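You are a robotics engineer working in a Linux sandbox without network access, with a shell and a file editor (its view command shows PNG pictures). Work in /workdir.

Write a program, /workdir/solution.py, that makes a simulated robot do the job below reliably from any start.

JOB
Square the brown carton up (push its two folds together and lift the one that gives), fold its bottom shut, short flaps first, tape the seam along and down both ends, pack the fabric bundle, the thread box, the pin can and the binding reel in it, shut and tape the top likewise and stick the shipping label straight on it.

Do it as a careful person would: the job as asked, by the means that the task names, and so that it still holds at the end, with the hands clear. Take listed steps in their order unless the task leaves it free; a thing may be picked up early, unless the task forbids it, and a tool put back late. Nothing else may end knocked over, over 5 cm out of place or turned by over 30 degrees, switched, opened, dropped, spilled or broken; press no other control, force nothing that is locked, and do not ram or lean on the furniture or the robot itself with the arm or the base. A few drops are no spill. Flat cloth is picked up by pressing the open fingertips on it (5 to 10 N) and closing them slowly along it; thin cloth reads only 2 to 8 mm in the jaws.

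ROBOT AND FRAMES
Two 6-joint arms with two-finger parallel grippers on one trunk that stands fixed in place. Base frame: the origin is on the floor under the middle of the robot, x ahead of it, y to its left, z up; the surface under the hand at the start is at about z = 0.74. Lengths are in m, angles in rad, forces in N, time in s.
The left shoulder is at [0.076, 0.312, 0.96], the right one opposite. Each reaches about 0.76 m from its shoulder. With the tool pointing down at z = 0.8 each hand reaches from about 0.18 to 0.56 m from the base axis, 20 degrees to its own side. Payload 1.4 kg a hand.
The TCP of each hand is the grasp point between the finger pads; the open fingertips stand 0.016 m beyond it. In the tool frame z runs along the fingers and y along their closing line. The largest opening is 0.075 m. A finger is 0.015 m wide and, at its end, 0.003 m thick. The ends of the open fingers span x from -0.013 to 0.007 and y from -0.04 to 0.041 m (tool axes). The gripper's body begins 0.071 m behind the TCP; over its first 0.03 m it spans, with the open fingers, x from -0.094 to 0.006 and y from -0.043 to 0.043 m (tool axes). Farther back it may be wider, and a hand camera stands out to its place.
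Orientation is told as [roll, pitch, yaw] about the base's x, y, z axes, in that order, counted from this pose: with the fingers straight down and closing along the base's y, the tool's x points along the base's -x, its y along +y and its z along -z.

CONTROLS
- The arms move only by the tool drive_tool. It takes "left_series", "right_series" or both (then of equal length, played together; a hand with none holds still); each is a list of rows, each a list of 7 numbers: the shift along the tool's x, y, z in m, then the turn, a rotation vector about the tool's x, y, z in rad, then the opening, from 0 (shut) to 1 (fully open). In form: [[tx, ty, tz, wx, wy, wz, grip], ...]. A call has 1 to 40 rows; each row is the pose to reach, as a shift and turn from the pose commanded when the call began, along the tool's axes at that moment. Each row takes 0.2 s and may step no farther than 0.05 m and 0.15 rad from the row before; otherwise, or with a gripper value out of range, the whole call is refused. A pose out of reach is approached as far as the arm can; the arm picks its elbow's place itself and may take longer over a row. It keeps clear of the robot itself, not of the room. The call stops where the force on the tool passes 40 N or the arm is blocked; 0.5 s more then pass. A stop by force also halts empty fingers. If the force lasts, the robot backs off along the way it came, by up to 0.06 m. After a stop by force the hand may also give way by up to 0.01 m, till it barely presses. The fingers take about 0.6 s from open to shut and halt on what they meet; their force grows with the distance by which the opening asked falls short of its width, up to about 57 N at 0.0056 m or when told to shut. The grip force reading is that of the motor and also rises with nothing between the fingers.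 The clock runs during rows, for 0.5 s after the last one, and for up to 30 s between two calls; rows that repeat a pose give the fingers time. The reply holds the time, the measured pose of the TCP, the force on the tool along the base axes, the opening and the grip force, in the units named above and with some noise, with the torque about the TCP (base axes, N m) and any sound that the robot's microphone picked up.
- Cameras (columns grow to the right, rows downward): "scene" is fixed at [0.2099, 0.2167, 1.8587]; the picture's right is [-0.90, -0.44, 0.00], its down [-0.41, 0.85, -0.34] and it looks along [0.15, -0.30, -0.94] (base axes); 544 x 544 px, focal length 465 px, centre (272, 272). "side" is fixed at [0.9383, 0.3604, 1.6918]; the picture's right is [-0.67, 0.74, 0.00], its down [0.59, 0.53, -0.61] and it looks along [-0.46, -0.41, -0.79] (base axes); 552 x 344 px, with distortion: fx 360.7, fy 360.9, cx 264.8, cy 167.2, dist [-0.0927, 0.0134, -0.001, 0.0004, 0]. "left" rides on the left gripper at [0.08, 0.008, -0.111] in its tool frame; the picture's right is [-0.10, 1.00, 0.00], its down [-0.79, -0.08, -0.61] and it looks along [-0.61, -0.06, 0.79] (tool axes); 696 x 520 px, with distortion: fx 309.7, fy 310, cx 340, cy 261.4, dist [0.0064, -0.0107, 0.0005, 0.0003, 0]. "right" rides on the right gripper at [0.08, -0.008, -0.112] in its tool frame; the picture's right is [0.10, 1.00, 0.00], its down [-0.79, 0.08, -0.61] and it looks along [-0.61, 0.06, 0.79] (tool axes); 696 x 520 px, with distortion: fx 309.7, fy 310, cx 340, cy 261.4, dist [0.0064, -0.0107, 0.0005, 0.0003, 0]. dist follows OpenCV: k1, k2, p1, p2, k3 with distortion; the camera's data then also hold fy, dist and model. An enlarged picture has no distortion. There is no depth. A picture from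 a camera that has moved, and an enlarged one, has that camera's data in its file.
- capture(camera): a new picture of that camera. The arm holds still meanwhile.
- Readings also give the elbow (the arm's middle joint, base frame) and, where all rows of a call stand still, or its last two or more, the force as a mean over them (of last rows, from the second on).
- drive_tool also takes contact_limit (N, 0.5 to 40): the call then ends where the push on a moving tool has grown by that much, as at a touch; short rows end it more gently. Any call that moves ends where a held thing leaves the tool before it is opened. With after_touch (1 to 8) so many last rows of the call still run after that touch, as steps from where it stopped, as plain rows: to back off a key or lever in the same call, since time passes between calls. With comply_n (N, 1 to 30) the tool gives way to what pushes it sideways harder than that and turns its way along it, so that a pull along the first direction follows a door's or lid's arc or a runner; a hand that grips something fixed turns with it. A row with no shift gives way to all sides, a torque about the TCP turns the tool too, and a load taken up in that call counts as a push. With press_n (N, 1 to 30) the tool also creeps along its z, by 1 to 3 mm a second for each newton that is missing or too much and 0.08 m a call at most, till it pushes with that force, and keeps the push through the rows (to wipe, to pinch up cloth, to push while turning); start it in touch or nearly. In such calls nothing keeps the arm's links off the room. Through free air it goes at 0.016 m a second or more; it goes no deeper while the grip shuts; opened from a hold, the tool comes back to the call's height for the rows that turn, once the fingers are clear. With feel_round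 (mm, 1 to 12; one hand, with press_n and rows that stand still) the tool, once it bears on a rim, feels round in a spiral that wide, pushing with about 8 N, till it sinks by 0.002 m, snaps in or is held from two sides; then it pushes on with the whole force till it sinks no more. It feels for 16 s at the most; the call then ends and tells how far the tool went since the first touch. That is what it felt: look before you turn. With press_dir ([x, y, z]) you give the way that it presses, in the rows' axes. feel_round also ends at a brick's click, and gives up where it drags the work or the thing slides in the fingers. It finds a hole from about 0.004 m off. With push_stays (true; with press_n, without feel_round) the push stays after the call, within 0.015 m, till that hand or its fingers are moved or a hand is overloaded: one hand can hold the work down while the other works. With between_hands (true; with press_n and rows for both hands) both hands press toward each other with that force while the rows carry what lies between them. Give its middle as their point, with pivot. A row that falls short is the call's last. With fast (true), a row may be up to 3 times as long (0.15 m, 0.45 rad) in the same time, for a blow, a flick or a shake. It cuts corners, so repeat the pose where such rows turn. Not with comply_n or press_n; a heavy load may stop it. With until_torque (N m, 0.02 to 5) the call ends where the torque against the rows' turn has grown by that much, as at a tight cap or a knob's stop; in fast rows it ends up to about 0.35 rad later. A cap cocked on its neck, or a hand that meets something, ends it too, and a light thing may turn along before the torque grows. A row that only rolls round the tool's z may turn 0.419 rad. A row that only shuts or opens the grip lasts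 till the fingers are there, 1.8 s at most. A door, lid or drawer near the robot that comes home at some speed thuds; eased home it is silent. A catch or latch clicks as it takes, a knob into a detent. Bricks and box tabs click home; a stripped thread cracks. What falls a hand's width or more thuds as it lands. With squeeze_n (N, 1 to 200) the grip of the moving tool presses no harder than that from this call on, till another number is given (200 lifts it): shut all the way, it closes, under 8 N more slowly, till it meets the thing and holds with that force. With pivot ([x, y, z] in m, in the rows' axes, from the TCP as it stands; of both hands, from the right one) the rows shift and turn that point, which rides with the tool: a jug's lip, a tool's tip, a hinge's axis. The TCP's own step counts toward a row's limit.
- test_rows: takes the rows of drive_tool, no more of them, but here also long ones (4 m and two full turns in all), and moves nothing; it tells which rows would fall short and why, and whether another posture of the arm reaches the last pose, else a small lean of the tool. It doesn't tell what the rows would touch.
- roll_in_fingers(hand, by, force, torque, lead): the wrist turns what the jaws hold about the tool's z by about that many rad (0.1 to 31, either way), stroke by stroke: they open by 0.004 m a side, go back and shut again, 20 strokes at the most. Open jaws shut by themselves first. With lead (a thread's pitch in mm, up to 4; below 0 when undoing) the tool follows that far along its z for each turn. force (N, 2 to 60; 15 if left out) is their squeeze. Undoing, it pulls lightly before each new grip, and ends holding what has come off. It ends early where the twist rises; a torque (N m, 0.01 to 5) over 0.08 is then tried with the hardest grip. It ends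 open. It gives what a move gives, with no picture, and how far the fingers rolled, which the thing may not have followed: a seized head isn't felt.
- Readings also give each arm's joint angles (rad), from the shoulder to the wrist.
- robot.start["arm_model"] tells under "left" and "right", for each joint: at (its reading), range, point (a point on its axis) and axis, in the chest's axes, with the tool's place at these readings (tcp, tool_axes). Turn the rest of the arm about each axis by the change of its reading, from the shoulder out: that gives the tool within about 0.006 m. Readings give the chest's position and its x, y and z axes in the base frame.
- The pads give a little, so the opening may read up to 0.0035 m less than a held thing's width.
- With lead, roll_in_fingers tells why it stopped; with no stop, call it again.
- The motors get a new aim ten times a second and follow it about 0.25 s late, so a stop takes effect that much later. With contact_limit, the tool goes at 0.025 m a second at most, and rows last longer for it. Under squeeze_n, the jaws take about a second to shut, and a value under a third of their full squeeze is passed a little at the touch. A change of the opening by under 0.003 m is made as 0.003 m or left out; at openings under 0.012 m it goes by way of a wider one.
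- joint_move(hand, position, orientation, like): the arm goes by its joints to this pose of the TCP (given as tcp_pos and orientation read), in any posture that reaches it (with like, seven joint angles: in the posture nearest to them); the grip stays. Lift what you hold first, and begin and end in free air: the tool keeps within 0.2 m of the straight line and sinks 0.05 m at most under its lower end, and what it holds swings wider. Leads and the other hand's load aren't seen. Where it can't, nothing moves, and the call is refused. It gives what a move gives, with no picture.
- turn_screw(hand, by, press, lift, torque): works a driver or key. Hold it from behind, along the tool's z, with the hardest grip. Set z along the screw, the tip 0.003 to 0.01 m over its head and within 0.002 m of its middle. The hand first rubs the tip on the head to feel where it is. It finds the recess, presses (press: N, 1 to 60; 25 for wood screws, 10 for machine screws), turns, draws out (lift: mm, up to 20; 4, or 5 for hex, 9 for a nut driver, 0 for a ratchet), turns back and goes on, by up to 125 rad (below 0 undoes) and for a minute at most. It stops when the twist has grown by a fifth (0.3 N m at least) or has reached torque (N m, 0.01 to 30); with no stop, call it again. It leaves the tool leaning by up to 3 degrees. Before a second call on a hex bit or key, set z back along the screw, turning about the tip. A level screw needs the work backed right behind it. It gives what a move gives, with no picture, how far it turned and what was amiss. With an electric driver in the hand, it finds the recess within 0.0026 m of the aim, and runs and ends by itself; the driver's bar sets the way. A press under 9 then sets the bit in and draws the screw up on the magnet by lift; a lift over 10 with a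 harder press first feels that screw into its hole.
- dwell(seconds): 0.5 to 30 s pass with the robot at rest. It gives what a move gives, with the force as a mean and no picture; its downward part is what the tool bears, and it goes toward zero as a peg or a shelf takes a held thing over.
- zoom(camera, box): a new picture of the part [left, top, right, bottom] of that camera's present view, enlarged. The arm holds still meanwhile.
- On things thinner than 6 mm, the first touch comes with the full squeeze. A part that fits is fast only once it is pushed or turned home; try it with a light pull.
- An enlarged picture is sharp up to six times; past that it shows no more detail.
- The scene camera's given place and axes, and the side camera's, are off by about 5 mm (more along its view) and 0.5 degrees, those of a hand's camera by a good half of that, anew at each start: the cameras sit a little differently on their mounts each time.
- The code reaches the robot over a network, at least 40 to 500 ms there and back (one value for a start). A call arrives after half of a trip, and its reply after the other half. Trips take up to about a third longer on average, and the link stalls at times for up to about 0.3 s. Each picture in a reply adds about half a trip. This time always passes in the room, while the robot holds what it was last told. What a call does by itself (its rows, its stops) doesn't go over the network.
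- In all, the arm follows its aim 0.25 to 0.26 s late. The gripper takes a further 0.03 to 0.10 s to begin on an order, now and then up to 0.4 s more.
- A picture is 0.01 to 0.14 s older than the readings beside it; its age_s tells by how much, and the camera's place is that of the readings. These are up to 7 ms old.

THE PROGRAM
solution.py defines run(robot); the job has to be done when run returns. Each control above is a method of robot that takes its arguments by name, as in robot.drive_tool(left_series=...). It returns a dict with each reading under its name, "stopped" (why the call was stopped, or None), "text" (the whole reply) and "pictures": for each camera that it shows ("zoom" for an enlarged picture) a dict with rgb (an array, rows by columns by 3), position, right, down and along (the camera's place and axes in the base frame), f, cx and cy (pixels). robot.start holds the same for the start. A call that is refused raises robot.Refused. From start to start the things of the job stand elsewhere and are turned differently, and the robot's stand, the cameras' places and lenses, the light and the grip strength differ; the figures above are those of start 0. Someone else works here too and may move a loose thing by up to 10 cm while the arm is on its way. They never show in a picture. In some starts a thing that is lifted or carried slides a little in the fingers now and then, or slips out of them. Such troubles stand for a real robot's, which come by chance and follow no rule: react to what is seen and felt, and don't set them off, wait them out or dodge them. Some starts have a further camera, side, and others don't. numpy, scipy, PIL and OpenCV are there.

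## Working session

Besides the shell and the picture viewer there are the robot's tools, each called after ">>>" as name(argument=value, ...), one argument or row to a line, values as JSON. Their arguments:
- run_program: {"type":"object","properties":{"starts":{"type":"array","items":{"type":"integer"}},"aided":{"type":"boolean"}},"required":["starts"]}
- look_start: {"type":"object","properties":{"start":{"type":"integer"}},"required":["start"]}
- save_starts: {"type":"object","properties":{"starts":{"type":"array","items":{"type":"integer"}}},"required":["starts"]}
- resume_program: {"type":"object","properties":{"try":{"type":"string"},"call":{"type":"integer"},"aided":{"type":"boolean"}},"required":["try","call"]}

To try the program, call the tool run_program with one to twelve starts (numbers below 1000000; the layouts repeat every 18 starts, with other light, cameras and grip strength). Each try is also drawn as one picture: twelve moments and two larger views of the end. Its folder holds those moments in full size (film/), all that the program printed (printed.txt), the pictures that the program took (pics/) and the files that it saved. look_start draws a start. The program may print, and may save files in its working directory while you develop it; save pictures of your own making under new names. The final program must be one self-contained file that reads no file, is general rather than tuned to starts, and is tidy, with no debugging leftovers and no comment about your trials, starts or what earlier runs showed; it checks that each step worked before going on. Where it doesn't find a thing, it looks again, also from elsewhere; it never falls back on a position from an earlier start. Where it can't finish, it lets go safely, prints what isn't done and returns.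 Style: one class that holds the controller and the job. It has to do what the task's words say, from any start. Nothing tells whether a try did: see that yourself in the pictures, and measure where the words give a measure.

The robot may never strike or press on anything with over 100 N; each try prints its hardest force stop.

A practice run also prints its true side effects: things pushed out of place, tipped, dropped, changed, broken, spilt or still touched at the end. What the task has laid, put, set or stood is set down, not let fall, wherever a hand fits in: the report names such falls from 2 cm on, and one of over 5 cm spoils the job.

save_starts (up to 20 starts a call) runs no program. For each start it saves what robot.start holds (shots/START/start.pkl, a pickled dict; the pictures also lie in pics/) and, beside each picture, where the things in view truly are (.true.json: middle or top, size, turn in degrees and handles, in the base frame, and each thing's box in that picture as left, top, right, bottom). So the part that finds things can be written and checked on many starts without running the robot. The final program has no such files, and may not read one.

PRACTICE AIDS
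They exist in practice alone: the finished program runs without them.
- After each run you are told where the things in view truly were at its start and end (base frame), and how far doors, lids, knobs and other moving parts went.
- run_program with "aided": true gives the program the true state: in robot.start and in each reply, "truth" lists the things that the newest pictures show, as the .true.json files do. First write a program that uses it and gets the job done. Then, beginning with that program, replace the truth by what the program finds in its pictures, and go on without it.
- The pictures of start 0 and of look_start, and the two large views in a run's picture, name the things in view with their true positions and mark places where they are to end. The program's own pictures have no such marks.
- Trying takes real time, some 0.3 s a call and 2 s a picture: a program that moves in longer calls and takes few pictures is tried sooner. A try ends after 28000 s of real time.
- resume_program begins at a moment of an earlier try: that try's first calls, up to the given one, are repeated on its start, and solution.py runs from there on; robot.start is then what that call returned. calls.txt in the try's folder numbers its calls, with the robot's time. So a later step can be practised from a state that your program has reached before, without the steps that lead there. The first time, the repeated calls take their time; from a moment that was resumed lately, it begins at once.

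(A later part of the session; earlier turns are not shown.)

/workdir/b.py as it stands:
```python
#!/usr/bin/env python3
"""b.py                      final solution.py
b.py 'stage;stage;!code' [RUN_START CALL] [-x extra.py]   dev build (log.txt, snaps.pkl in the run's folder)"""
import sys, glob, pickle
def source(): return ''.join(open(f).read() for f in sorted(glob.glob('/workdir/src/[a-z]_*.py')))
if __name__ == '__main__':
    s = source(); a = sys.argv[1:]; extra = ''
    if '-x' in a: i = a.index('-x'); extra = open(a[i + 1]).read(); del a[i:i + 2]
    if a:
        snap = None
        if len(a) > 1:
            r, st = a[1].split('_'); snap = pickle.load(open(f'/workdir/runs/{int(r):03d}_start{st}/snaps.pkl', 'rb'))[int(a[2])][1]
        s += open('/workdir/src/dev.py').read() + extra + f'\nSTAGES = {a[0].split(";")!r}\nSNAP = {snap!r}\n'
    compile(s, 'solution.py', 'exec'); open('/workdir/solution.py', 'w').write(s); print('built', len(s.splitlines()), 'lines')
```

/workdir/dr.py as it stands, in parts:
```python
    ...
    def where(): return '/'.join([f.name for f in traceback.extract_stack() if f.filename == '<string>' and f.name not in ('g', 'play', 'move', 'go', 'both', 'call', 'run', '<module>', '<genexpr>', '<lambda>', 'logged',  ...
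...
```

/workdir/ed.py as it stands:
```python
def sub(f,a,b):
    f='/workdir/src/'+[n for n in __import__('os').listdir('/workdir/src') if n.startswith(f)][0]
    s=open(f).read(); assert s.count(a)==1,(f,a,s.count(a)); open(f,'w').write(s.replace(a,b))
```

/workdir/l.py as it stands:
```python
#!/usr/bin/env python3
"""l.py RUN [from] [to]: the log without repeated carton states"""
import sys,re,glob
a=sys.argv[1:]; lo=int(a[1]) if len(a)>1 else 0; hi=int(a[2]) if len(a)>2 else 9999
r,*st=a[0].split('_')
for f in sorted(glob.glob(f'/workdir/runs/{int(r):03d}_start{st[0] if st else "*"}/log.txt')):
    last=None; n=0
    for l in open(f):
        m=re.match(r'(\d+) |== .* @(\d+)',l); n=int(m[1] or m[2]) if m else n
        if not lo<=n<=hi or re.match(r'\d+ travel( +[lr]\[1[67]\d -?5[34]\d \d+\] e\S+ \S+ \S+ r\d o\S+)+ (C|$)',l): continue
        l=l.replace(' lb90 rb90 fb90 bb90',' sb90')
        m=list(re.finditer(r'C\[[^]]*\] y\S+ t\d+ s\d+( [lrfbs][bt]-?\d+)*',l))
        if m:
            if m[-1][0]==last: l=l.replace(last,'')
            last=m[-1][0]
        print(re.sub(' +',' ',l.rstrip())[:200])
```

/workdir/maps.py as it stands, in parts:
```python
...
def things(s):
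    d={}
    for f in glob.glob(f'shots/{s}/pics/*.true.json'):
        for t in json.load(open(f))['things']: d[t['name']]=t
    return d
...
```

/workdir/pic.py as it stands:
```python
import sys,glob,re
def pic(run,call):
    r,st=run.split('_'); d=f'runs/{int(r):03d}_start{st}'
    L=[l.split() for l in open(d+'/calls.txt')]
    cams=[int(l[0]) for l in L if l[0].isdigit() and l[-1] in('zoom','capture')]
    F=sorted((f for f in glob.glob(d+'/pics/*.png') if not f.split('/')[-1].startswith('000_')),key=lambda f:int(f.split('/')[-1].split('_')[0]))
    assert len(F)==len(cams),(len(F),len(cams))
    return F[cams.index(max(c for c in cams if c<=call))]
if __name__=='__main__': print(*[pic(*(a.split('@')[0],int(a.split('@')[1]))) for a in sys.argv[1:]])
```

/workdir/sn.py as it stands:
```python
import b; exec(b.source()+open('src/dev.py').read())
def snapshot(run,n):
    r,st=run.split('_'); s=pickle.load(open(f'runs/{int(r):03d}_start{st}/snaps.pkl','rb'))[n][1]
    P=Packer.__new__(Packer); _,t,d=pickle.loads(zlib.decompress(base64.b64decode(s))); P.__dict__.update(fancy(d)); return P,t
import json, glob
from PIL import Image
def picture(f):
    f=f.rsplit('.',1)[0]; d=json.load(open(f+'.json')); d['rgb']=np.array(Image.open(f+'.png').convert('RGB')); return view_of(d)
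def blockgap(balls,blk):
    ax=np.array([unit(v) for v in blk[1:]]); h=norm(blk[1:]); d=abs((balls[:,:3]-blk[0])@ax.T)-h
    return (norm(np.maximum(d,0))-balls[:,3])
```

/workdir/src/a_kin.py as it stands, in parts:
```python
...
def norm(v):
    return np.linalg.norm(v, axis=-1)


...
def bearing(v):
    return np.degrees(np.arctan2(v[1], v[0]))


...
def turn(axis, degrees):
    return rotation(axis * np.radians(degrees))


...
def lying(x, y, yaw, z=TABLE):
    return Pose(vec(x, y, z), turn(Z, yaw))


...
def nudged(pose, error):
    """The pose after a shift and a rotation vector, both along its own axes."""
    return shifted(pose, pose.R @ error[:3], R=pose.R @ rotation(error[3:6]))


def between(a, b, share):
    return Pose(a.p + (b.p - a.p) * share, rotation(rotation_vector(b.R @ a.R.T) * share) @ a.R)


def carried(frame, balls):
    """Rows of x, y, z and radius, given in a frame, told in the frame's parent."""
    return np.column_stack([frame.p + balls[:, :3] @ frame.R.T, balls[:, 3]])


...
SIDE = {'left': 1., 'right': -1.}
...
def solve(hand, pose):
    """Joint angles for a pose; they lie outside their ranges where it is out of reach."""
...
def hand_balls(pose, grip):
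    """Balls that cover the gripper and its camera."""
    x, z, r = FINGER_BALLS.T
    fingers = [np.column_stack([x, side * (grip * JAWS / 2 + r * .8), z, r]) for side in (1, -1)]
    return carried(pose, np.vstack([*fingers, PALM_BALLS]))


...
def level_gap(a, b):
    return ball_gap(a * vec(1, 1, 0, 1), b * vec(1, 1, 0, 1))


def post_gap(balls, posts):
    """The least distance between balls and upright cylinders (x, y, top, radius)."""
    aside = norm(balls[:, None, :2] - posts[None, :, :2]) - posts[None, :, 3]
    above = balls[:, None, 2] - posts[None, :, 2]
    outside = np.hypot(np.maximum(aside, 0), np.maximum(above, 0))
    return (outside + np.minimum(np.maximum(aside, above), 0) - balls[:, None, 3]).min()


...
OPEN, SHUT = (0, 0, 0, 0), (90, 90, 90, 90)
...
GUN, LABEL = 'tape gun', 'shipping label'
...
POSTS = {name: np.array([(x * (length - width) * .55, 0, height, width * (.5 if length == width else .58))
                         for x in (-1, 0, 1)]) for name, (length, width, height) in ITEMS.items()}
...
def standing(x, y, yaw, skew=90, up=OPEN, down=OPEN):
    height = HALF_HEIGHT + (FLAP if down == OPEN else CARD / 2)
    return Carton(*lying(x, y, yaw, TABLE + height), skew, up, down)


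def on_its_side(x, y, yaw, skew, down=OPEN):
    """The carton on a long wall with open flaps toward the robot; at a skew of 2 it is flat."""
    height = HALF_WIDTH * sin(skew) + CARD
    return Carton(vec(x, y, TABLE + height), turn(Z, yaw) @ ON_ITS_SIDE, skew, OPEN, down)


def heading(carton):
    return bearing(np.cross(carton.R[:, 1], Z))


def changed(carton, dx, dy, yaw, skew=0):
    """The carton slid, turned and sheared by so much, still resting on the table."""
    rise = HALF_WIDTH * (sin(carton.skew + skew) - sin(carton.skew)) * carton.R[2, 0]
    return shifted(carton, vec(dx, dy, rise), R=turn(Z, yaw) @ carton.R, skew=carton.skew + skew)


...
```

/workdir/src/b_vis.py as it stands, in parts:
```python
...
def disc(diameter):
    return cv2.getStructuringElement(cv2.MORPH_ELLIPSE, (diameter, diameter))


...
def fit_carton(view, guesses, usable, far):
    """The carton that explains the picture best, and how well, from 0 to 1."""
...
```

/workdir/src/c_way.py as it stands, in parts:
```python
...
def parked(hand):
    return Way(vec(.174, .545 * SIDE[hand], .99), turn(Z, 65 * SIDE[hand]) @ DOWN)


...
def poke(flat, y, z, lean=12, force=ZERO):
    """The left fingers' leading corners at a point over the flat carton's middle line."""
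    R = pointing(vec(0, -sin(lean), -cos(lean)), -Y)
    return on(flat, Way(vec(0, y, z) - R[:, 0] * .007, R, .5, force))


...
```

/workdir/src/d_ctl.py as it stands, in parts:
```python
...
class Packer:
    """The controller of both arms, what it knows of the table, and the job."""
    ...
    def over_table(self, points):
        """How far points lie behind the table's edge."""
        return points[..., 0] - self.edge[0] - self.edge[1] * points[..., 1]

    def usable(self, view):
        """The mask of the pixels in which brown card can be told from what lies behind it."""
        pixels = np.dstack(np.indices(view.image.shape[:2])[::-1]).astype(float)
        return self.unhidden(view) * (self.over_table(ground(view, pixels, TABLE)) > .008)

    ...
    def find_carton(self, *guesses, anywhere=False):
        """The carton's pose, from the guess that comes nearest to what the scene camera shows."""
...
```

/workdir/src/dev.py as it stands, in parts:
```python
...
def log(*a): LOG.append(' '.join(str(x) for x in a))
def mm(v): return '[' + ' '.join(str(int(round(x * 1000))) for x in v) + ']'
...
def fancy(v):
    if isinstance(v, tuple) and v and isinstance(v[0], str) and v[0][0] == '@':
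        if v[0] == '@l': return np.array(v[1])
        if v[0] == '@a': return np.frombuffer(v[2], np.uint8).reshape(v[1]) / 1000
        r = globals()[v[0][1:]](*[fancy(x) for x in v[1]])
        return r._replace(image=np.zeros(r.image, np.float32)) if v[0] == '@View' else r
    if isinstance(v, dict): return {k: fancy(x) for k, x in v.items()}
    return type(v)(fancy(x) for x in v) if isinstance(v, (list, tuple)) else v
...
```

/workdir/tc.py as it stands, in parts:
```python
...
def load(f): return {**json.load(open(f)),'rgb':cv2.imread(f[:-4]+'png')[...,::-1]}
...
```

```bash
cd /workdir && ls -t *.py | head -8; cat $(ls -t t*.py | head -1); cat src/dev.py | head -120; nproc
```

```text
t_like.py
pic.py
solution.py
dr.py
x4.py
x3.py
pl.py
x2.py
from sn import *
from pic import pic
import re,os
class Rb:
    def __init__(s,n): s.start=pickle.load(open(f'shots/{n}/start.pkl','rb'))
cases=[]
for d in sorted(glob.glob('runs/07[78]_start*')+glob.glob('runs/080_start*')):
    run=str(int(d[5:8]))+'_'+d.split('start')[1]; S=pickle.load(open(d+'/snaps.pkl','rb'))
    P,_=snapshot(run,max(S)); m0=Packer(Rb(int(d.split('start')[1]))).mount; last=None; seen={}
    for l in open(d+'/log.txt'):
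        if m:=re.match(r'(\d+) +SEEN (\w+ \w+) \[(-?\d+) (-?\d+)\] y(-?\d+)',l): last=m
        if (m:=re.match(r'(\d+) +like (\S+) (.*)',l)) and last:
            name=last[2]; pose=lying(int(last[3])/1000,int(last[4])/1000,int(last[5]))
            if name==GUN: pose=on(pose,lying(-.03,-.018,0,0))
            k=pic(run,int(last[1])); f=pic(run,int(m[1])); h=HANDLER[name]; last=None
            if 'zoom' not in k or (name,round(pose.p[0],2)) in seen: continue
            seen[name,round(pose.p[0],2)]=1
            kv=nudged(picture(k),P.scene_error); v=picture(f); q=solve(h,on(Pose(v.p,v.R),inverse(m0[h])))
            P.readings[h+'_joint angles']=np.insert(q,2,0); P.readings[h+'_opening']=.06 if name==GUN else .075; P.load=dict.fromkeys(SIDE)
            o=OTHER[h]; P.readings[o+'_joint angles']=np.insert(solve(o,parked(o)),2,0)
            v=v._replace(**on(P.pose(h),P.mount[h])._asdict())
            mid=place(pose,GUN_HUB if name==GUN else Z*ITEMS[name][2])
            known=plan_of(kv,mid,vec(.042,.042),mid[2]).image
            s,u=(plan_of(v._replace(image=im),mid,vec(.066,.066),mid[2]).image for im in (v.image,P.unhidden(v)))
            cases.append((run,int(m[1]),name,pose.R,known,s,u>0,m[2]+m[3]))
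pickle.dump(cases,open('/tmp/like.pkl','wb')); print(len(cases))


# ================= dev harness
import pickle, base64, zlib, traceback, time, sys
np.set_printoptions(precision=3, suppress=True, linewidth=200)
LOG = []; TRUTH = {}; N = [0]
def log(*a): LOG.append(' '.join(str(x) for x in a))
def mm(v): return '[' + ' '.join(str(int(round(x * 1000))) for x in v) + ']'
def true_carton():
    t = TRUTH; k = 'brown carton'
    if not all(n in t for n in (k, k + ' back wall')): return ''
    f, b = (vec(*t[k + n]['centre']) for n in ('', ' back wall'))
    flaps = ' '.join(w[0] + e[0] + f"{t[n]['now']:.0f}" for e in ('bottom', 'top') for w in ('left', 'right', 'front', 'back') if (n := f'{k} {w} {e} flap') in t and abs(t[n]['now']) > 2.5)
    return f"C{mm((f + b) / 2)} y{(t[k]['yaw'] + 180) % 180 - 90:.0f} t{t[k]['tilt']} s{180 - t[k + ' back wall']['now']:.0f} {flaps}"
def wrap(name, after):
    f = getattr(Packer, name, None)
    def g(self, *a, **k):
        t = time.process_time(); r = f(self, *a, **k); after(self, r, time.process_time() - t, *a, **k); return r
    if f: setattr(Packer, name, g)
def after_call(self, r, dt, control, **k):
    N[0] += 1; TRUTH.update({t['name']: t for t in r.get('truth', [])})
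    if control in ('drive_tool', 'joint_move', 'dwell'):
        fr = [f.name for f in traceback.extract_stack() if f.name not in ('g', 'after_call', 'play', 'move', 'go', 'both', '<genexpr>', '<lambda>')][-1]
        s = ''
        for h in SIDE:
            if h + '_series' in k or k.get('hand') == h:
                p = self.pose(h); w = self.way[h]
                s += f" {h[0]}{mm(p.p + p.R @ w.at)} e{mm(p.p + p.R @ w.at - w.p - w.R @ w.at)} r{np.degrees(norm(rotation_vector(p.R @ w.R.T))):.0f} o{self.opening(h) * 1000:.1f}"
        notes = [l[:110] for l in r.get('text', '').splitlines() if any(w in l for w in ('out of reach', 'leant', 'heard', 'left the'))]
        log(N[0], fr, s, true_carton(), *notes, r.get('stopped') or '')
wrap('call', after_call)
wrap('find_carton', lambda self, c, dt, *a, **k: log(N[0], f'  SEEN C{mm(c.p)} y{heading(c):.1f} s{c.skew:.1f} up{c.up} fit {FIT[0]:.2f} true', true_carton(), f'{dt:.0f}s'))
def after_note(self, r, dt, name, *a, **k):
    t = TRUTH.get('red tape gun' if name == GUN else name)
    p = r and (on(r, lying(.030, .018, 0, 0)).p if name == GUN else r.p)
    log(N[0], '  SEEN', name, r and f'{mm(p[:2])} y{bearing(r.R[:, 0]):.0f}', t and f"true {mm(t['centre'])} y{t['yaw']} t{t['tilt']}")
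wrap('note', after_note)
wrap('calibrate', lambda self, r, dt: log('  CAL', *[f'{np.degrees(o[:6]).round(1)}{mm(o[6:])}' for o in self.arm_error.values()], self.scene_error, f'{dt:.0f}s'))
wrap('sighting', lambda self, r, dt, *a: LOG.__setitem__(-1, LOG[-1] + f' |{r and len(r[0])}'))
wrap('best_spot', lambda self, r, dt, name, *a: log('  SPOT', name, mm(r.p[:2]), f'{bearing(r.R[:, 0]):.0f} {dt:.0f}s'))
wrap('plan_zone', lambda self, r, dt: log('  ZONE flat', mm(self.flat_spot.p[:2]), 'bench', mm(self.bench.p[:2]), 'edge', np.round(self.edge, 3)))
wrap('roll', lambda self, r, dt, *a: LOG.__setitem__(-1, LOG[-1] + f' ROLLER {mm(r)}'))
def after_room(self, r, dt):
    from PIL import Image
    Image.fromarray((np.minimum(self.room.image, .03) / .03 * 150 + 100 * (self.room.image > 0)).astype(np.uint8)[::-2, ::-2]).save('room.png')
wrap('map_room', after_room)
def look(self, cam, p, half):
    v = view_of(self.robot.capture(camera=cam)['pictures'][cam]); N[0] += 1; c = project(v, np.array(p)); r = half * v.focal[0] / norm(v.p - p); h, w = v.image.shape[:2]
    self.call('zoom', camera=cam, box=[int(max(c[0] - r * w / h, 0)), int(max(c[1] - r, 0)), int(min(c[0] + r * w / h, w)), int(min(c[1] + r, h))])
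FIT = [0]; _fit = fit_carton; _like = likeness
def fit_carton(*a):
    r = _fit(*a); FIT[0] = r[1]; return r
def likeness(*a):
    r = _like(*a); log(N[0], f'  like {r[0]:.2f} {mm(r[1])}'); return r
_hub = hub_offset; _tape = taped_share
def taped_share(*a):
    r = _tape(*a); log(N[0], f'  taped {r:.2f}'); return r
def hub_offset(v):
    r = _hub(v); log(N[0], '  hub', r if r is None else (r * 1000).round(1)); return r
_fl = fit_label
def fit_label(v, g, *a):
    r = _fl(v, g, *a); t = TRUTH.get(LABEL)
    if traceback.extract_stack()[-2].name != 'detect_label': log(N[0], '  labelfit', r and (mm(r.p), mm(on(inverse(g), r).p), round(float(bearing(on(inverse(g), r).R[:, 0])), 1)), t and f"true {mm(t['centre'])} y{t['yaw']} z{mm(t['foot_top_z'])}")
    return r
def plain(v):
    if isinstance(v, tuple) and hasattr(v, '_fields'):
        return ('@' + type(v).__name__, [plain(x) for x in (v._replace(image=v.image.shape) if isinstance(v, View) else v)])
    if isinstance(v, dict): return {k: plain(x) for k, x in v.items() if k != 'pictures'}
    if isinstance(v, (list, tuple)): return type(v)(plain(x) for x in v)
    if isinstance(v, np.ndarray): return ('@a', v.shape, (np.minimum(v, .1) * 1000).astype(np.uint8).tobytes()) if v.size > 50000 else ('@l', v.tolist())
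    return v.item() if isinstance(v, np.generic) else v
def fancy(v):
    if isinstance(v, tuple) and v and isinstance(v[0], str) and v[0][0] == '@':
        if v[0] == '@l': return np.array(v[1])
        if v[0] == '@a': return np.frombuffer(v[2], np.uint8).reshape(v[1]) / 1000
        r = globals()[v[0][1:]](*[fancy(x) for x in v[1]])
        return r._replace(image=np.zeros(r.image, np.float32)) if v[0] == '@View' else r
    if isinstance(v, dict): return {k: fancy(x) for k, x in v.items()}
    return type(v)(fancy(x) for x in v) if isinstance(v, (list, tuple)) else v
SNAPS = {}
def snap(self, name):
    SNAPS[N[0]] = (name, base64.b64encode(zlib.compress(pickle.dumps((N[0], TRUTH, plain({k: v for k, v in self.__dict__.items() if k != 'robot'}))), 9)))
    log(f'== {name} @{N[0]}')
_att = Packer.attempt
def attempt(self, step, *a):
    def logged(*a):
        snap(self, step.__name__ + ''.join(f'({x!r})' for x in a))
        try: return step(*a)
        except Exception as e: log('FAILED', repr(e)); print(step.__name__, N[0], str(e)[:150]); raise
    if SKIP[0]:
        if SKIP[0][0] == step.__name__ and (len(SKIP[0]) == 1 or a == SKIP[0][1:]): SKIP[1] -= 1
        if SKIP[1]: return
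        SKIP[0] = None
    if step.__name__ == STOP[0]: raise StopIteration
    return _att(self, logged, *a)
Packer.attempt = attempt; SKIP = [None, 1]; STOP = [None]
def job(self, first=None, nth=1, stop=None):
    SKIP[:] = (first,) if isinstance(first, str) else first, nth; STOP[0] = stop
    try: self.work()
    except StopIteration: pass
def run(robot):
    if SNAP:
        self = Packer.__new__(Packer); N[0], t, d = pickle.loads(zlib.decompress(base64.b64decode(SNAP))); TRUTH.update(t)
        self.__dict__.update(fancy(d)); self.robot = robot; self.call('capture', camera='scene')
    else: self = Packer(robot)
    try:
        for name in STAGES:
            snap(self, name); exec('self.' + name + '()' * (name[-1] != ')') if not name.startswith('!') else name[1:], globals(), {'self': self})
        snap(self, 'end')
    except Exception as e:
        log('FAILED', repr(e), '' if isinstance(e, RuntimeError) else traceback.format_exc()); print(LOG[-1][:600]); snap(self, 'failed')
    open('log.txt', 'w').write('\n'.join(LOG) + '\n'); pickle.dump(SNAPS, open('snaps.pkl', 'wb'))
2
```

```bash
cd /workdir && export OMP_NUM_THREADS=1 && python3 - <<'E'
from ed import sub
sub('b',"    fits, parts = [], cv2.connectedComponents((brown * usable > .5).astype(np.uint8))[1]\n","    fits = []\n")
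sub('b',"""        near = cv2.morphologyEx(mask, cv2.MORPH_GRADIENT, disc(41)) * usable
        stray = np.isin(parts, parts[mask * parts > 0]) * (mask + near == 0)
        fits.append((carton, (brown * mask * near).sum() / ((np.maximum(brown, mask) * near + stray).sum() + 100)))
""","""        near = cv2.morphologyEx(mask, cv2.MORPH_GRADIENT, disc(41)) > 0
        either = np.where(usable, np.maximum(brown, mask), mask * HID)
        fits.append((carton, (brown * mask * usable)[near].sum() / (either[near].sum() + 100)))
""")
E
cat > t_fit.py <<'E'
from sn import *
from pic import pic
import sn
for run,snapn,calls,sk in (('80_5',None,(112,113),(25,35,45,55)),):
    S=pickle.load(open('runs/080_start5/snaps.pkl','rb')); print({k:v[0] for k,v in S.items()})
E
python3 t_fit.py; ./l.py 80_5 100 135 | cut -c1-200
```

```text
{0: 'map_table', 8: 'g', 44: 'map_table', 49: 'g', 57: 'make_room', 86: 'open_carton', 104: 'erect', 113: 'square', 122: 'square', 131: 'square', 140: 'square', 148: 'end'}
100 open_carton l[481 -47 942] e[-3 -9 2] r2 o38.0 r[483 -173 741] e[0 3 1] r1 o0.0 C[473 -116 843] y-1 t103 s103
101 open_carton l[484 171 843] e[-1 0 1] r0 o37.9 r[483 -171 741] e[-1 5 1] r1 o0.0 C[478 -6 798] y-2 t32 s32
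102 open_carton l[484 196 882] e[-2 0 -1] r0 o37.9 r[483 -199 777] e[-1 2 -3] r0 o0.0 C[478 26 788] y-2 t0 s34
104 SEEN C[487 31 789] y-1.0 s35.8 up(0, 0, 0, 0) fit 0.81 true 0s
== erect @104
105 travel r[354 -9 849] e[-1 -2 -3] r1 o52.4
106 stand_up r[405 27 832] e[-1 0 0] r0 o52.4
107 grip r[407 27 832] e[1 0 1] r1 o2.8 C[474 32 788] y-4 t13 s16 bb-8 ft3
108 stand_up r[468 -25 951] e[1 0 9] r1 o2.6 C[403 -31 864] y-1 t91 s42 ft3
109 grip r[467 -26 950] e[0 0 8] r1 o37.6 C[396 -36 860] y-1 t87 s42 ft3
110 stand_up r[465 -61 993] e[0 0 -4] r0 o37.6 C[395 -36 860] y-1 t87 s42 ft3
113 SEEN C[329 -46 862] y39.0 s5.7 up(0, 0, 0, 0) fit 0.69 true 0s
113 SEEN C[329 -46 862] y39.0 s5.7 up(0, 0, 0, 0) fit 0.69 true 1s
== square @113
114 travel l[256 46 994] e[-1 3 -5] r0 o43.9 r[386 -115 998] e[4 2 -1] r1 o43.6
115 square l[255 47 927] e[-2 3 -1] r1 o43.9 r[382 -116 928] e[0 0 -1] r0 o43.6
116 grip l[255 46 926] e[-2 2 -2] r1 o0.0 r[381 -118 926] e[-1 -1 -3] r0 o2.6 C[396 -35 860] y-2 t87 s45 ft3
FAILED RuntimeError('the jaws have missed a flap')
117 let_go l[254 47 925] e[-1 1 -1] r0 o15.0 r[381 -118 925] e[0 0 -1] r0 o17.6
118 let_go r[374 -109 966] e[4 -3 -18] r0 o17.6 C[396 -35 860] y-2 t87 s45 right hand out of reach, approached as far as the arm can: row 3 (row 3: the arm would meet the other arm; sho
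119 let_go l[243 57 985] e[-1 0 1] r0 o15.0
120 travel l[174 547 990] e[0 2 0] r0 o15.0 r[180 -551 973] e[6 -6 -17] r1 o17.6
121 anchor r[175 -543 985] e[1 2 -5] r1 o17.6
122 SEEN C[326 -48 862] y41.6 s4.2 up(0, 0, 0, 0) fit 0.74 true 0s
== square @122
123 travel l[250 39 997] e[1 0 -1] r0 o45.0 r[385 -115 999] e[3 1 1] r1 o43.6
124 square l[249 39 928] e[0 0 -1] r0 o45.0 r[382 -117 928] e[0 -2 0] r1 o43.6
125 grip l[249 39 925] e[-1 0 -3] r1 o0.0 r[382 -117 928] e[0 -2 0] r1 o2.6 C[397 -34 860] y-2 t87 s46
FAILED RuntimeError('the jaws have missed a flap')
126 let_go l[249 39 924] e[0 0 -1] r0 o15.0 r[380 -119 925] e[-2 -1 -4] r1 o17.6 C[396 -35 860] y-2 t87 s46
127 let_go r[376 -112 961] e[5 -6 -25] r1 o17.6 right hand out of reach, approached as far as the arm can: row 2 (row 2: the arm would meet the other arm; sho
128 let_go l[238 48 982] e[0 -1 -1] r0 o15.0
129 travel l[175 546 993] e[1 1 3] r0 o15.0 r[180 -551 970] e[6 -6 -20] r1 o17.6
130 anchor r[174 -543 985] e[0 2 -5] r1 o17.6
131 SEEN C[331 -50 862] y41.1 s3.7 up(0, 0, 0, 0) fit 0.75 true 0s
== square @131
132 travel l[253 38 999] e[-3 1 0] r0 o45.0 r[388 -115 999] e[2 3 1] r1 o43.6
133 square l[253 38 927] e[-3 1 -2] r0 o45.0 r[386 -118 928] e[-1 0 -1] r0 o43.6
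134 grip l[252 38 925] e[-4 0 -4] r1 o0.0 r[386 -118 927] e[-1 0 -1] r0 o2.6 C[399 -34 860] y-2 t88 s46
FAILED RuntimeError('the jaws have missed a flap')
135 let_go l[251 38 922] e[-1 0 -2] r0 o15.0 r[386 -117 927] e[0 1 -1] r0 o17.6 C[398 -34 860] y-2 t87 s46
```

```bash
cd /workdir && export OMP_NUM_THREADS=1 && cat > t_fit.py <<'E'
from sn import *
from pic import pic
import sn,re,sys
sn.HID=float(sys.argv[1]); rng=np.random.default_rng(1)
for run in sys.argv[2:]:
    r,st=run.split('_'); d=f'runs/{int(r):03d}_start{st}'
    S=pickle.load(open(d+'/snaps.pkl','rb')); P,_=snapshot(run,max(S)); P.park=lambda:0; P.load=dict.fromkeys(SIDE)
    for o in SIDE: P.readings[o+'_joint angles']=np.insert(solve(o,parked(o)),2,0)
    out=[]; done=set()
    for l in open(d+'/log.txt'):
        if (m:=re.match(r'(\d+) +SEEN C\[(-?\d+) (-?\d+) (\d+)\] y(\S+) s(\S+) up(\(.*\)) fit (\S+)',l)) and int(m[1])>44 and m[1] not in done:
            done.add(m[1]); x,y,z=(int(m[i])/1000 for i in (2,3,4)); yaw,sk,up=float(m[5]),float(m[6]),eval(m[7])
            if run=='80_5' and int(m[1])>110:
                if int(m[1])>113: break
                x,y,yaw,sk=.40,-.036,0,42
            c=standing(x,y,yaw,sk,up) if abs(z-.862)<.0011 else standing(x,y,yaw,sk,up,SHUT) if abs(z-.785)<.0011 and sk==90 else on_its_side(x,y,yaw,sk,SHUT if sk==90 else OPEN)
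            v=nudged(picture(pic(run,int(m[1]))),P.scene_error); P.close_up=lambda *a:v
            s=f'{m[1]}:'
            for g in (c,changed(c,*(turn(Z,rng.uniform(0,360))@X*.1)[:2],rng.choice([-25,0,25]))):
                try:
                    f=P.find_carton(g); fit=fit_carton(v,[f],P.usable(v),.003)[1]
                    s+=f'{fit:.2f}'[1:]+(f'({norm(f.p-c.p)*1000:.0f},{heading(f)-yaw:.0f},{f.skew-sk:.0f})' if norm(f.p-c.p)>.004 or abs(heading(f)-yaw)>2 else '')+'/'
                except RuntimeError: s+='FAIL/'
            out.append(s[:-1])
    print(run,*out)
E
(python3 t_fit.py .25 80_5 80_0 80_8 > /tmp/a.txt &  python3 t_fit.py .25 80_4 78_9 80_6 > /tmp/b.txt; wait); cat /tmp/a.txt /tmp/b.txt
```

```text
80_5 49:.76/.76 87:.78/.78 92:.70/.70 104:.75/.75 113:.43(10,-1,-2)/.43(10,-1,-1)
80_0 49:.74/.74 87:.73/.73 93:.73/.73 106:.73/.73 114:.71/.71 123:.75/.75 129:.73/.73 145:.80/.80 156:.78/.78 161:.80/.80 196:.79/.79 197:.79/.79 203:.73/.73(3,4,0) 210:.66/.65 211:.65/.65 219:.71/.71(4,-4,0) 231:.71/.71 243:.71/.71 255:.72/.72 267:.71/.71(5,3,0) 273:.69/.69 289:.79/.79 300:.79/.79 305:.78/.78 339:.76/.76 340:.76/.76 346:.75/.75 367:.66/.66
80_8 49:.80/.80 86:.79/.79 105:.79/.79 110:.79/.79 122:.78/.78 130:.76/.76 139:.76/.76 145:.77/.77 161:.81/.81 172:.78/.78 177:.80/.80 213:.77/.77 214:.79/.79 220:.77/.78 227:.69/.69 228:.68/.68 236:.77/.77 248:.77/.77 266:.76/.76 278:.77/.77 290:.76/.77 296:.77/.77 312:.81/.81 323:.79/.79 328:.76/.76 344:.78/.77 381:.78/.78 382:.78/.78 388:.79/.79 408:.67/.67
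80_4 49:.83/.83 74:.85/.85 79:.87/.87 92:.85/.86 100:.79/.79 109:.75/.75 115:.80/.80 131:.84/.84 142:.80/.80 147:.83/.83 184:.83/.83 185:.83/.83 190:.85/.85 195:.83/.83 202:.79/.79 203:.79/.78 211:.77/.77 218:.78/.79(1,3,0) 230:.77/.77 248:.77/.77 260:.76/.76 272:.77/.77 278:.80/.80 294:.84/.84 305:.83/.83 310:.84/.84 347:.83/.83 348:.83/.83 354:.84/.84 359:.84/.84 380:.70/.70
78_9 49:.80/.80 70:.79/.79 100:.82/.82 106:.83/.83 123:.83/.83 124:.80/.80 137:.78/.78 145:.71/.71 154:.75/.75(4,4,-2) 160:.80/.80 176:.85/.85 187:.81/.81 192:.82/.83 228:.79/.80 229:.78/.77 235:.79/.79 240:.81/.81 247:.75/.75 248:.73/.73 256:.76/.76 268:.76/.76 286:.76/.76 298:.75/.75 310:.75/.75 316:.79/.78(4,1,0) 332:.83/.83 343:.84/.84 348:.83/.83 393:.82/.82 394:.82/.82 400:.83/.83 421:.75/.75
80_6 49:.81/.81 87:.84/.84 93:.84/.84 106:.82/.82 114:.72/.72 123:.79/.78 129:.82/.82 145:.86/.86 156:.80/.80 161:.80/.79 203:.78/.79 204:.79/.79 209:.78/.78 214:.81/.81 221:.71/.71 222:.72/.72 230:.78/.78 242:.80/.80 260:.79/.78 272:.78/.78(3,-3,0) 279:.78/.78 286:.78/.78(3,-3,0) 293:.78/.78(3,-3,0)
```

```bash
cd /workdir && export OMP_NUM_THREADS=1 && python3 - <<'E'
from ed import sub
sub('b',"mask * HID)","mask / 5)")
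sub('b',"brown, shade, usable, (12, 8, 5, 3))","brown, shade, usable, (12, 12, 8, 8, 5, 3))")
E
(python3 t_fit.py .25 80_5 80_0  > /tmp/a.txt &  python3 t_fit.py .25 78_9 > /tmp/b.txt; wait); cat /tmp/a.txt /tmp/b.txt; ./l.py 80_3 49 110 | grep -v "travel\|grip\|pick\|put" | cut -c1-170 | head -40; python3 dr.py '!job(self,"make_room",1,"erect")' 2>&1 | grep -v SPOT | cut -c1-200
```

```text
80_5 49:.76/.76 87:.78/.78 92:.72/.72 104:.76/.76 113:.43(10,-1,-1)/FAIL
80_0 49:.74/.74 87:.74/.74 93:.73/.73 106:.73/.73 114:.71/.71 123:.75/.75 129:.73/.73 145:.80/.80 156:.78/.78 161:.80/.80 196:.79/.79 197:.79/.79 203:.73/.73 210:.66/.66 211:.65/.65 219:.71/.71 231:.71/.71 243:.71/.71 255:.72/.72 267:.72/.71 273:.69/.69 289:.79/.79 300:.79/.79 305:.78/.78 339:.76/.76 340:.76/.76 346:.75/.75 367:.66/.66
78_9 49:.80/.80 70:.79/.79 100:.82/.82 106:.83/.83 123:.83/.83 124:.80/.80 137:.78/.78 145:.71/.71 154:.75/.75 160:.80/.80 176:.85/.85 187:.81/.81 192:.82/.82 228:.80/.79 229:.77/.77 235:.79/.79 240:.81/.81 247:.75/.75 248:.73/.73 256:.76/.76 268:.76/.76 286:.76/.76 298:.75/.75 310:.75/.75 316:.79/.79 332:.83/.83 343:.84/.84 348:.83/.83 393:.82/.82 394:.82/.82 400:.83/.83 421:.75/.75
== make_room @53
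57 SEEN fabric bundle [428 190] y21 true [432 191 756] y-159.0 t0
57 SEEN thread box [417 54] y60 true [420 54 755] y-120.0 t0
57 SEEN pin can [339 -314] y135 true [344 -315 753] y-68.0 t0
57 SEEN binding reel [287 -452] y0 true [292 -455 757] y132.0 t0
57 SEEN tape gun [507 -506] y6 true [508 -516 769] y3.0 t0
 ZONE flat [430 -30] bench [455 -60] edge [0.323 0.25 ]
 SPOT tape gun [380 -500] -90 4s
58 SEEN fabric bundle [428 190] y21 true [432 191 756] y-159.0 t0
 SPOT fabric bundle [560 240] 90 1s
60 like 0.88 [-8 4 0]
70 SEEN fabric bundle [564 235] y91 true [569 238 756] y-89.0 t0
71 SEEN thread box [417 54] y60 true [420 54 755] y-120.0 t0
 SPOT thread box [480 340] 60 1s
73 like 0.93 [-4 2 0]
83 SEEN thread box [487 334] y60 true [490 336 755] y-119.0 t0
84 SEEN pin can [340 -313] y90 true [344 -315 753] y-68.0 t0
 SPOT pin can [300 -340] 90 1s
86 like 0.83 [-2 -2 0]
96 SEEN pin can [302 -338] y90 true [307 -341 753] y-68.0 t0
97 SEEN tape gun [507 -508] y3 true [508 -516 769] y3.0 t0
 SPOT tape gun [380 -500] -90 4s
99 like 0.56 [6 0 0]
== open_carton @108
109 SEEN C[493 -168 746] y-36.2 s2.0 up(0, 0, 0, 0) fit 0.86 true 0s
  ZONE flat [440 -40] bench [455 -50] edge [0.284 0.14 ]
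0: 148s 
  ZONE flat [480 10] bench [455 -20] edge [ 0.278 -0.16 ]
1: 122s 
  ZONE flat [440 -140] bench [455 -20] edge [0.377 0.08 ]
2: 141s open_carton/push margin left j6 -0.087
  ZONE flat [450 -130] bench [455 -70] edge [0.323 0.26 ]
3: 175s open_carton/push margin left j6 -0.056
  ZONE flat [470 -10] bench [455 -20] edge [0.329 0.12 ]
4: 103s 
  ZONE flat [480 10] bench [455 -20] edge [ 0.362 -0.07 ]
5: 120s 
  ZONE flat [470 -20] bench [455 -20] edge [ 0.359 -0.09 ]
6: 119s 
  ZONE flat [480 10] bench [455 -20] edge [ 0.338 -0.2  ]
7: 148s 
  ZONE flat [480 10] bench [455 -20] edge [0.347 0.   ]
8: 123s 
  ZONE flat [480 -120] bench [455 -40] edge [ 0.293 -0.01 ]
9: 155s open_carton/push margin left j6 -0.005
  ZONE flat [480 10] bench [455 -20] edge [ 0.368 -0.07 ]
10: 149s 
  ZONE flat [480 10] bench [455 -20] edge [ 0.302 -0.22 ]
11: 153s 
  ZONE flat [480 10] bench [455 -20] edge [0.368 0.05 ]
12: 136s 
  ZONE flat [480 10] bench [455 -20] edge [0.323 0.13 ]
13: 138s 
  ZONE flat [480 10] bench [455 -20] edge [0.35 0.04]
14: 138s 
  ZONE flat [460 -90] bench [455 -90] edge [0.296 0.22 ]
15: 174s relocate/pick feeder left 0.011; pick/grip feeder left 0.011; open_carton/push margin left j6 0.035
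  ZONE flat [470 10] bench [455 -20] edge [0.302 0.14 ]
16: 150s 
  ZONE flat [460 -30] bench [455 -30] edge [0.275 0.18 ]
17: 140s 
```

```bash
cd /workdir && export OMP_NUM_THREADS=1 && cat > t_zone.py <<'E'
from sn import *
for n in (0,2,3,4,6,9,15,16,17):
    P=Packer.__new__(Packer); P.__dict__.update(fancy(pickle.load(open(f'/tmp/map{n}.pkl','rb')))); self=P
    feeder = carried(self.things[LABEL], POSTS[LABEL])
    sheet = np.array([(x, y, 0, .025) for x in np.linspace(-.103, .103, 6) for y in np.linspace(-.163, .163, 9)])
    hands = np.array([(0, .24, 0, .05), (0, -.22, 0, .05), (.06, -.23, 0, .05)])
    start = lying(*self.carton.p[:2], heading(self.carton))
    print(n,'carton',mm(start.p[:2]),round(heading(self.carton)),'feeder',mm(P.things[LABEL].p[:2]),round(bearing(P.things[LABEL].R[:,0])),'gap0',mm([level_gap(carried(start,sheet),feeder)]))
    for x in (.43,.45,.47,.49):
        s=''
        for y in (-.1,-.07,-.04,-.01):
            flat=lying(x,y,0)
            s+=mm([min(level_gap(carried(between(start,flat,t/6),sheet),feeder) for t in range(1,6)),level_gap(carried(flat,sheet),feeder),post_gap(hand_balls(poke(flat, .19, 0), .5), feeder),self.over_table(carried(flat, hands)).min() - .03]).ljust(20)
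        print('  ',x,s)
E
python3 t_zone.py; ./l.py 80_3 108 125 | cut -c1-170
```

```text
0 carton [443 -35] -8 feeder [569 230] -8 gap0 [28]
   0.43 [37 81 27 96]       [32 52 28 92]       [23 22 29 88]       [-2 -6 30 84]       
   0.45 [36 79 8 116]       [31 49 8 112]       [22 20 10 108]      [-3 -10 10 104]     
   0.47 [36 76 -12 136]     [31 46 -11 132]     [18 16 -9 128]      [-7 -13 -7 124]     
   0.49 [36 73 -25 156]     [31 43 -24 152]     [16 14 -22 148]     [-7 -15 -21 144]    
2 carton [499 2] 15 feeder [638 248] -6 gap0 [-1]
   0.43 [14 113 98 12]      [11 85 98 9]        [8 60 98 7]         [5 37 98 5]         
   0.45 [12 106 78 32]      [8 77 78 29]        [5 50 78 27]        [2 24 78 25]        
   0.47 [10 102 58 52]      [6 72 58 49]        [2 43 58 47]        [-1 14 58 45]       
   0.49 [8 101 38 72]       [4 71 38 69]        [0 41 38 67]        [-4 11 38 65]       
3 carton [492 -175] -36 feeder [654 91] -44 gap0 [51]
   0.43 [14 21 102 41]      [-4 17 112 33]      [-13 17 127 25]     [-29 18 146 17]     
   0.45 [3 3 83 61]         [-16 -3 94 53]      [-27 -3 111 45]     [-31 -1 131 37]     
   0.47 [-9 -13 64 81]      [-24 -22 77 73]     [-42 -23 96 65]     [-39 -19 117 57]    
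   0.49 [-19 -23 45 101]    [-39 -38 61 93]     [-35 -41 82 85]     [-37 -30 102 77]    
4 carton [444 -13] 1 feeder [662 235] -25 gap0 [43]
   0.43 [55 122 113 54]     [51 96 112 51]      [48 71 112 47]      [44 50 112 43]      
   0.45 [53 114 93 74]      [49 86 92 71]       [46 60 92 67]       [37 36 92 63]       
   0.47 [51 105 73 94]      [47 78 72 91]       [43 51 72 87]       [26 24 72 83]       
   0.49 [49 97 53 114]      [45 70 52 111]      [39 42 52 107]      [19 16 52 103]      
6 carton [516 76] 5 feeder [579 362] 5 gap0 [28]
   0.43 [56 207 109 12]     [51 177 86 15]      [46 147 66 18]      [41 117 52 20]      
   0.45 [57 207 99 32]      [52 177 73 35]      [47 147 50 38]      [42 117 33 40]      
   0.47 [57 207 91 52]      [52 177 63 55]      [47 147 37 58]      [42 117 16 60]      
   0.49 [58 207 86 72]      [53 177 56 75]      [48 147 28 78]      [43 117 1 80]       
9 carton [457 -7] 1 feeder [540 275] 1 gap0 [28]
   0.43 [44 122 17 104]     [39 92 5 104]       [34 63 5 104]       [29 33 4 105]       
   0.45 [44 122 4 124]      [39 93 -15 124]     [34 63 -15 124]     [29 33 -16 125]     
   0.47 [44 122 -1 144]     [39 93 -23 144]     [34 63 -31 144]     [29 33 -32 145]     
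   0.49 [44 122 0 164]      [39 92 -19 164]     [34 63 -24 164]     [29 33 -25 165]     
15 carton [447 -75] -13 feeder [594 181] -12 gap0 [30]
   0.43 [32 39 50 73]       [13 10 50 67]       [-12 -18 55 60]     [-36 -31 62 53]     
   0.45 [31 35 30 93]       [9 7 30 87]         [-14 -20 36 80]     [-31 -35 42 73]     
   0.47 [30 32 10 113]      [8 3 10 107]        [-17 -27 16 100]    [-41 -33 22 93]     
   0.49 [27 27 -8 133]      [2 -2 -10 127]      [-22 -31 -4 120]    [-37 -36 2 113]     
16 carton [472 13] -8 feeder [599 279] -8 gap0 [30]
   0.43 [47 134 67 78]      [43 105 58 74]      [38 75 58 70]       [33 45 58 66]       
   0.45 [47 131 50 98]      [42 102 39 94]      [37 72 38 90]       [32 43 38 86]       
   0.47 [46 129 34 118]     [41 99 19 114]      [36 69 18 110]      [31 40 18 106]      
   0.49 [46 126 20 138]     [41 96 0 134]       [36 66 -1 130]      [31 37 -1 126]      
17 carton [446 -7] -18 feeder [596 240] -6 gap0 [24]
   0.43 [37 94 55 100]      [32 64 55 94]       [27 35 55 89]       [8 6 56 84]         
   0.45 [37 92 35 120]      [32 62 35 114]      [27 33 36 109]      [8 3 36 104]        
   0.47 [36 90 15 140]      [32 60 15 134]      [27 30 16 129]      [5 0 16 124]        
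   0.49 [35 87 -5 160]      [30 57 -5 154]      [26 27 -3 149]      [3 -2 -4 144]       
== open_carton @108
109 SEEN C[493 -168 746] y-36.2 s2.0 up(0, 0, 0, 0) fit 0.86 true C[499 -169 746] y-36 t0 s2 0s
110 travel l[564 -69 785] e[1 2 2] r0 o0.0 r[421 -266 782] e[-1 -1 -1] r0 o0.0
111 drag l[424 94 746] e[-6 4 -6] r2 o0.0 r[433 -175 755] e[3 -25 3] r6 o0.0 C[467 -96 746] y-14 t0 s2
112 drag l[427 94 779] e[-3 4 -4] r1 o0.0 r[430 -151 783] e[0 -1 1] r0 o0.0 C[464 -92 746] y-15 t0 s2
114 SEEN C[459 -92 746] y-15.3 s2.0 up(0, 0, 0, 0) fit 0.80 true 0s
115 travel l[490 24 782] e[-1 1 0] r0 o0.0 r[427 -209 780] e[-1 -1 -2] r0 o0.0
116 drag l[428 89 750] e[-2 -1 -2] r1 o0.0 r[431 -178 753] e[1 -28 1] r6 o0.0 C[462 -90 747] y-15 t2 s2
117 drag l[429 91 780] e[-1 1 -2] r0 o0.0 r[430 -151 781] e[0 -1 -1] r0 o0.0 C[460 -88 746] y-16 t0 s2
119 SEEN C[455 -88 746] y-15.9 s2.0 up(0, 0, 0, 0) fit 0.80 true 0s
120 travel l[486 29 781] e[-2 1 -1] r0 o0.0 r[420 -207 781] e[-3 -4 -2] r1 o0.0
121 drag l[429 87 752] e[-1 -3 0] r1 o0.0 r[426 -192 752] e[-4 -42 0] r10 o0.0 C[460 -89 747] y-15 t2 s2
122 drag l[427 93 780] e[-3 3 -2] r0 o0.0 r[433 -150 784] e[3 0 1] r0 o0.0 C[460 -88 747] y-16 t2 s2
124 SEEN C[455 -86 746] y-16.0 s2.0 up(0, 0, 0, 0) fit 0.83 true 0s
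125 travel l[487 30 783] e[-1 1 0] r0 o0.0 r[417 -204 780] e[-4 -2 -3] r1 o0.0
```

```bash
cd /workdir && export OMP_NUM_THREADS=1 && python3 - <<'E'
from ed import sub
sub('e',"""        def swept(flat):
            start = lying(*self.carton.p[:2], heading(self.carton))
            return np.vstack([carried(between(start, flat, share / 6), sheet) for share in range(7)])

        def merit(flat):
            free = min(level_gap(swept(flat)[len(sheet):], feeder), post_gap(hand_balls(poke(flat, .19, 0), .5), feeder),
                       self.over_table(carried(flat, hands)).min() - .03)
""","""        start = lying(*self.carton.p[:2], heading(self.carton))
        leeway = .02 - min(level_gap(carried(start, sheet), feeder), .015)

        def swept(flat):
            return np.vstack([carried(between(start, flat, share / 6), sheet) for share in range(7)])

        def merit(flat):
            free = min(level_gap(carried(flat, sheet), feeder), level_gap(swept(flat), feeder) + leeway,
                       post_gap(hand_balls(poke(flat, .19, 0), .5), feeder) + .005,
                       self.over_table(carried(flat, hands)).min() - .03)
""")
sub('e',"for y in (-.07, 0, .07)])\n\n        start","for y in (-.07, 0, .07)])\n        start")
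sub('e',"np.arange(-.14, .06, .01)","np.arange(-.11, .06, .01)")
sub('d',"max(best, .45)","max(best, .42)")
sub('d',"if best > .62:","if best > .6:")
E
python3 dr.py '!job(self,"make_room",1,"square")' 0 2 3 4 6 9 15 16 17 2>&1 | grep -v SPOT | cut -c1-200; grep ZONE runs/07[78]*/log.txt runs/080*/log.txt
```

```text
  ZONE flat [440 -40] bench [455 -50] edge [0.284 0.14 ]
0: 174s 
  ZONE flat [480 -20] bench [455 -20] edge [0.377 0.08 ]
2: 173s 
  ZONE flat [430 -110] bench [455 -70] edge [0.323 0.26 ]
3: 226s open_carton/push margin left j6 -0.039; stand_up/travel trunk left 0.008
  ZONE flat [470 -10] bench [455 -20] edge [0.329 0.12 ]
4: 129s stand_up/travel margin right j3 0.024
  ZONE flat [470 -10] bench [455 -20] edge [ 0.359 -0.09 ]
6: 146s stand_up/travel margin right j3 0.024
  ZONE flat [440 -110] bench [455 -40] edge [ 0.293 -0.01 ]
9: 152s open_carton/push margin left j6 -0.028
  ZONE flat [460 -90] bench [455 -90] edge [0.296 0.22 ]
15: 200s relocate/pick feeder left 0.011; pick/grip feeder left 0.011; open_carton/push margin left j6 0.035; erect/stand_up margin right j4 0.036
  ZONE flat [470 0] bench [455 -20] edge [0.302 0.14 ]
16: 175s 
  ZONE flat [470 -30] bench [455 -30] edge [0.275 0.18 ]
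17: 171s stand_up/travel margin right j3 0.002
runs/077_start15/log.txt:  ZONE flat [440 -100] bench [455 -100] edge [0.287 0.21 ]
runs/077_start2/log.txt:  ZONE flat [480 -10] bench [455 -20] edge [0.392 0.07 ]
runs/077_start2/log.txt:  ZONE flat [480 -10] bench [455 -20] edge [0.392 0.07 ]
runs/077_start2/log.txt:  ZONE flat [480 -10] bench [455 -20] edge [0.392 0.07 ]
runs/077_start2/log.txt:  ZONE flat [480 -10] bench [455 -20] edge [0.392 0.07 ]
runs/077_start7/log.txt:  ZONE flat [480 10] bench [455 -20] edge [ 0.341 -0.21 ]
runs/077_start7/log.txt:  ZONE flat [480 10] bench [455 -20] edge [ 0.341 -0.21 ]
runs/077_start9/log.txt:  ZONE flat [480 -120] bench [455 -50] edge [0.29 0.  ]
runs/078_start15/log.txt:  ZONE flat [440 -100] bench [455 -100] edge [0.287 0.21 ]
runs/078_start2/log.txt:  ZONE flat [480 -10] bench [455 -20] edge [0.392 0.07 ]
runs/078_start7/log.txt:  ZONE flat [480 10] bench [455 -20] edge [ 0.338 -0.2  ]
runs/078_start9/log.txt:  ZONE flat [480 -120] bench [455 -50] edge [0.29 0.  ]
runs/078_start9/log.txt:  ZONE flat [480 -120] bench [455 -50] edge [0.29 0.  ]
runs/080_start0/log.txt:  ZONE flat [430 -30] bench [455 -40] edge [0.284 0.12 ]
runs/080_start3/log.txt:  ZONE flat [430 -30] bench [455 -60] edge [0.323 0.25 ]
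runs/080_start4/log.txt:  ZONE flat [480 -10] bench [455 -20] edge [0.326 0.12 ]
runs/080_start5/log.txt:  ZONE flat [480 10] bench [455 -20] edge [ 0.377 -0.09 ]
runs/080_start6/log.txt:  ZONE flat [480 -40] bench [455 -20] edge [ 0.353 -0.07 ]
runs/080_start8/log.txt:  ZONE flat [480 10] bench [455 -20] edge [0.335 0.   ]
runs/080_start8/log.txt:  ZONE flat [480 10] bench [455 -20] edge [0.335 0.   ]
```

```bash
cd /workdir && export OMP_NUM_THREADS=1 && python3 b.py '!job(self)' && wc solution.py
```

```text
built 1908 lines
 1908 11712 95574 solution.py
```

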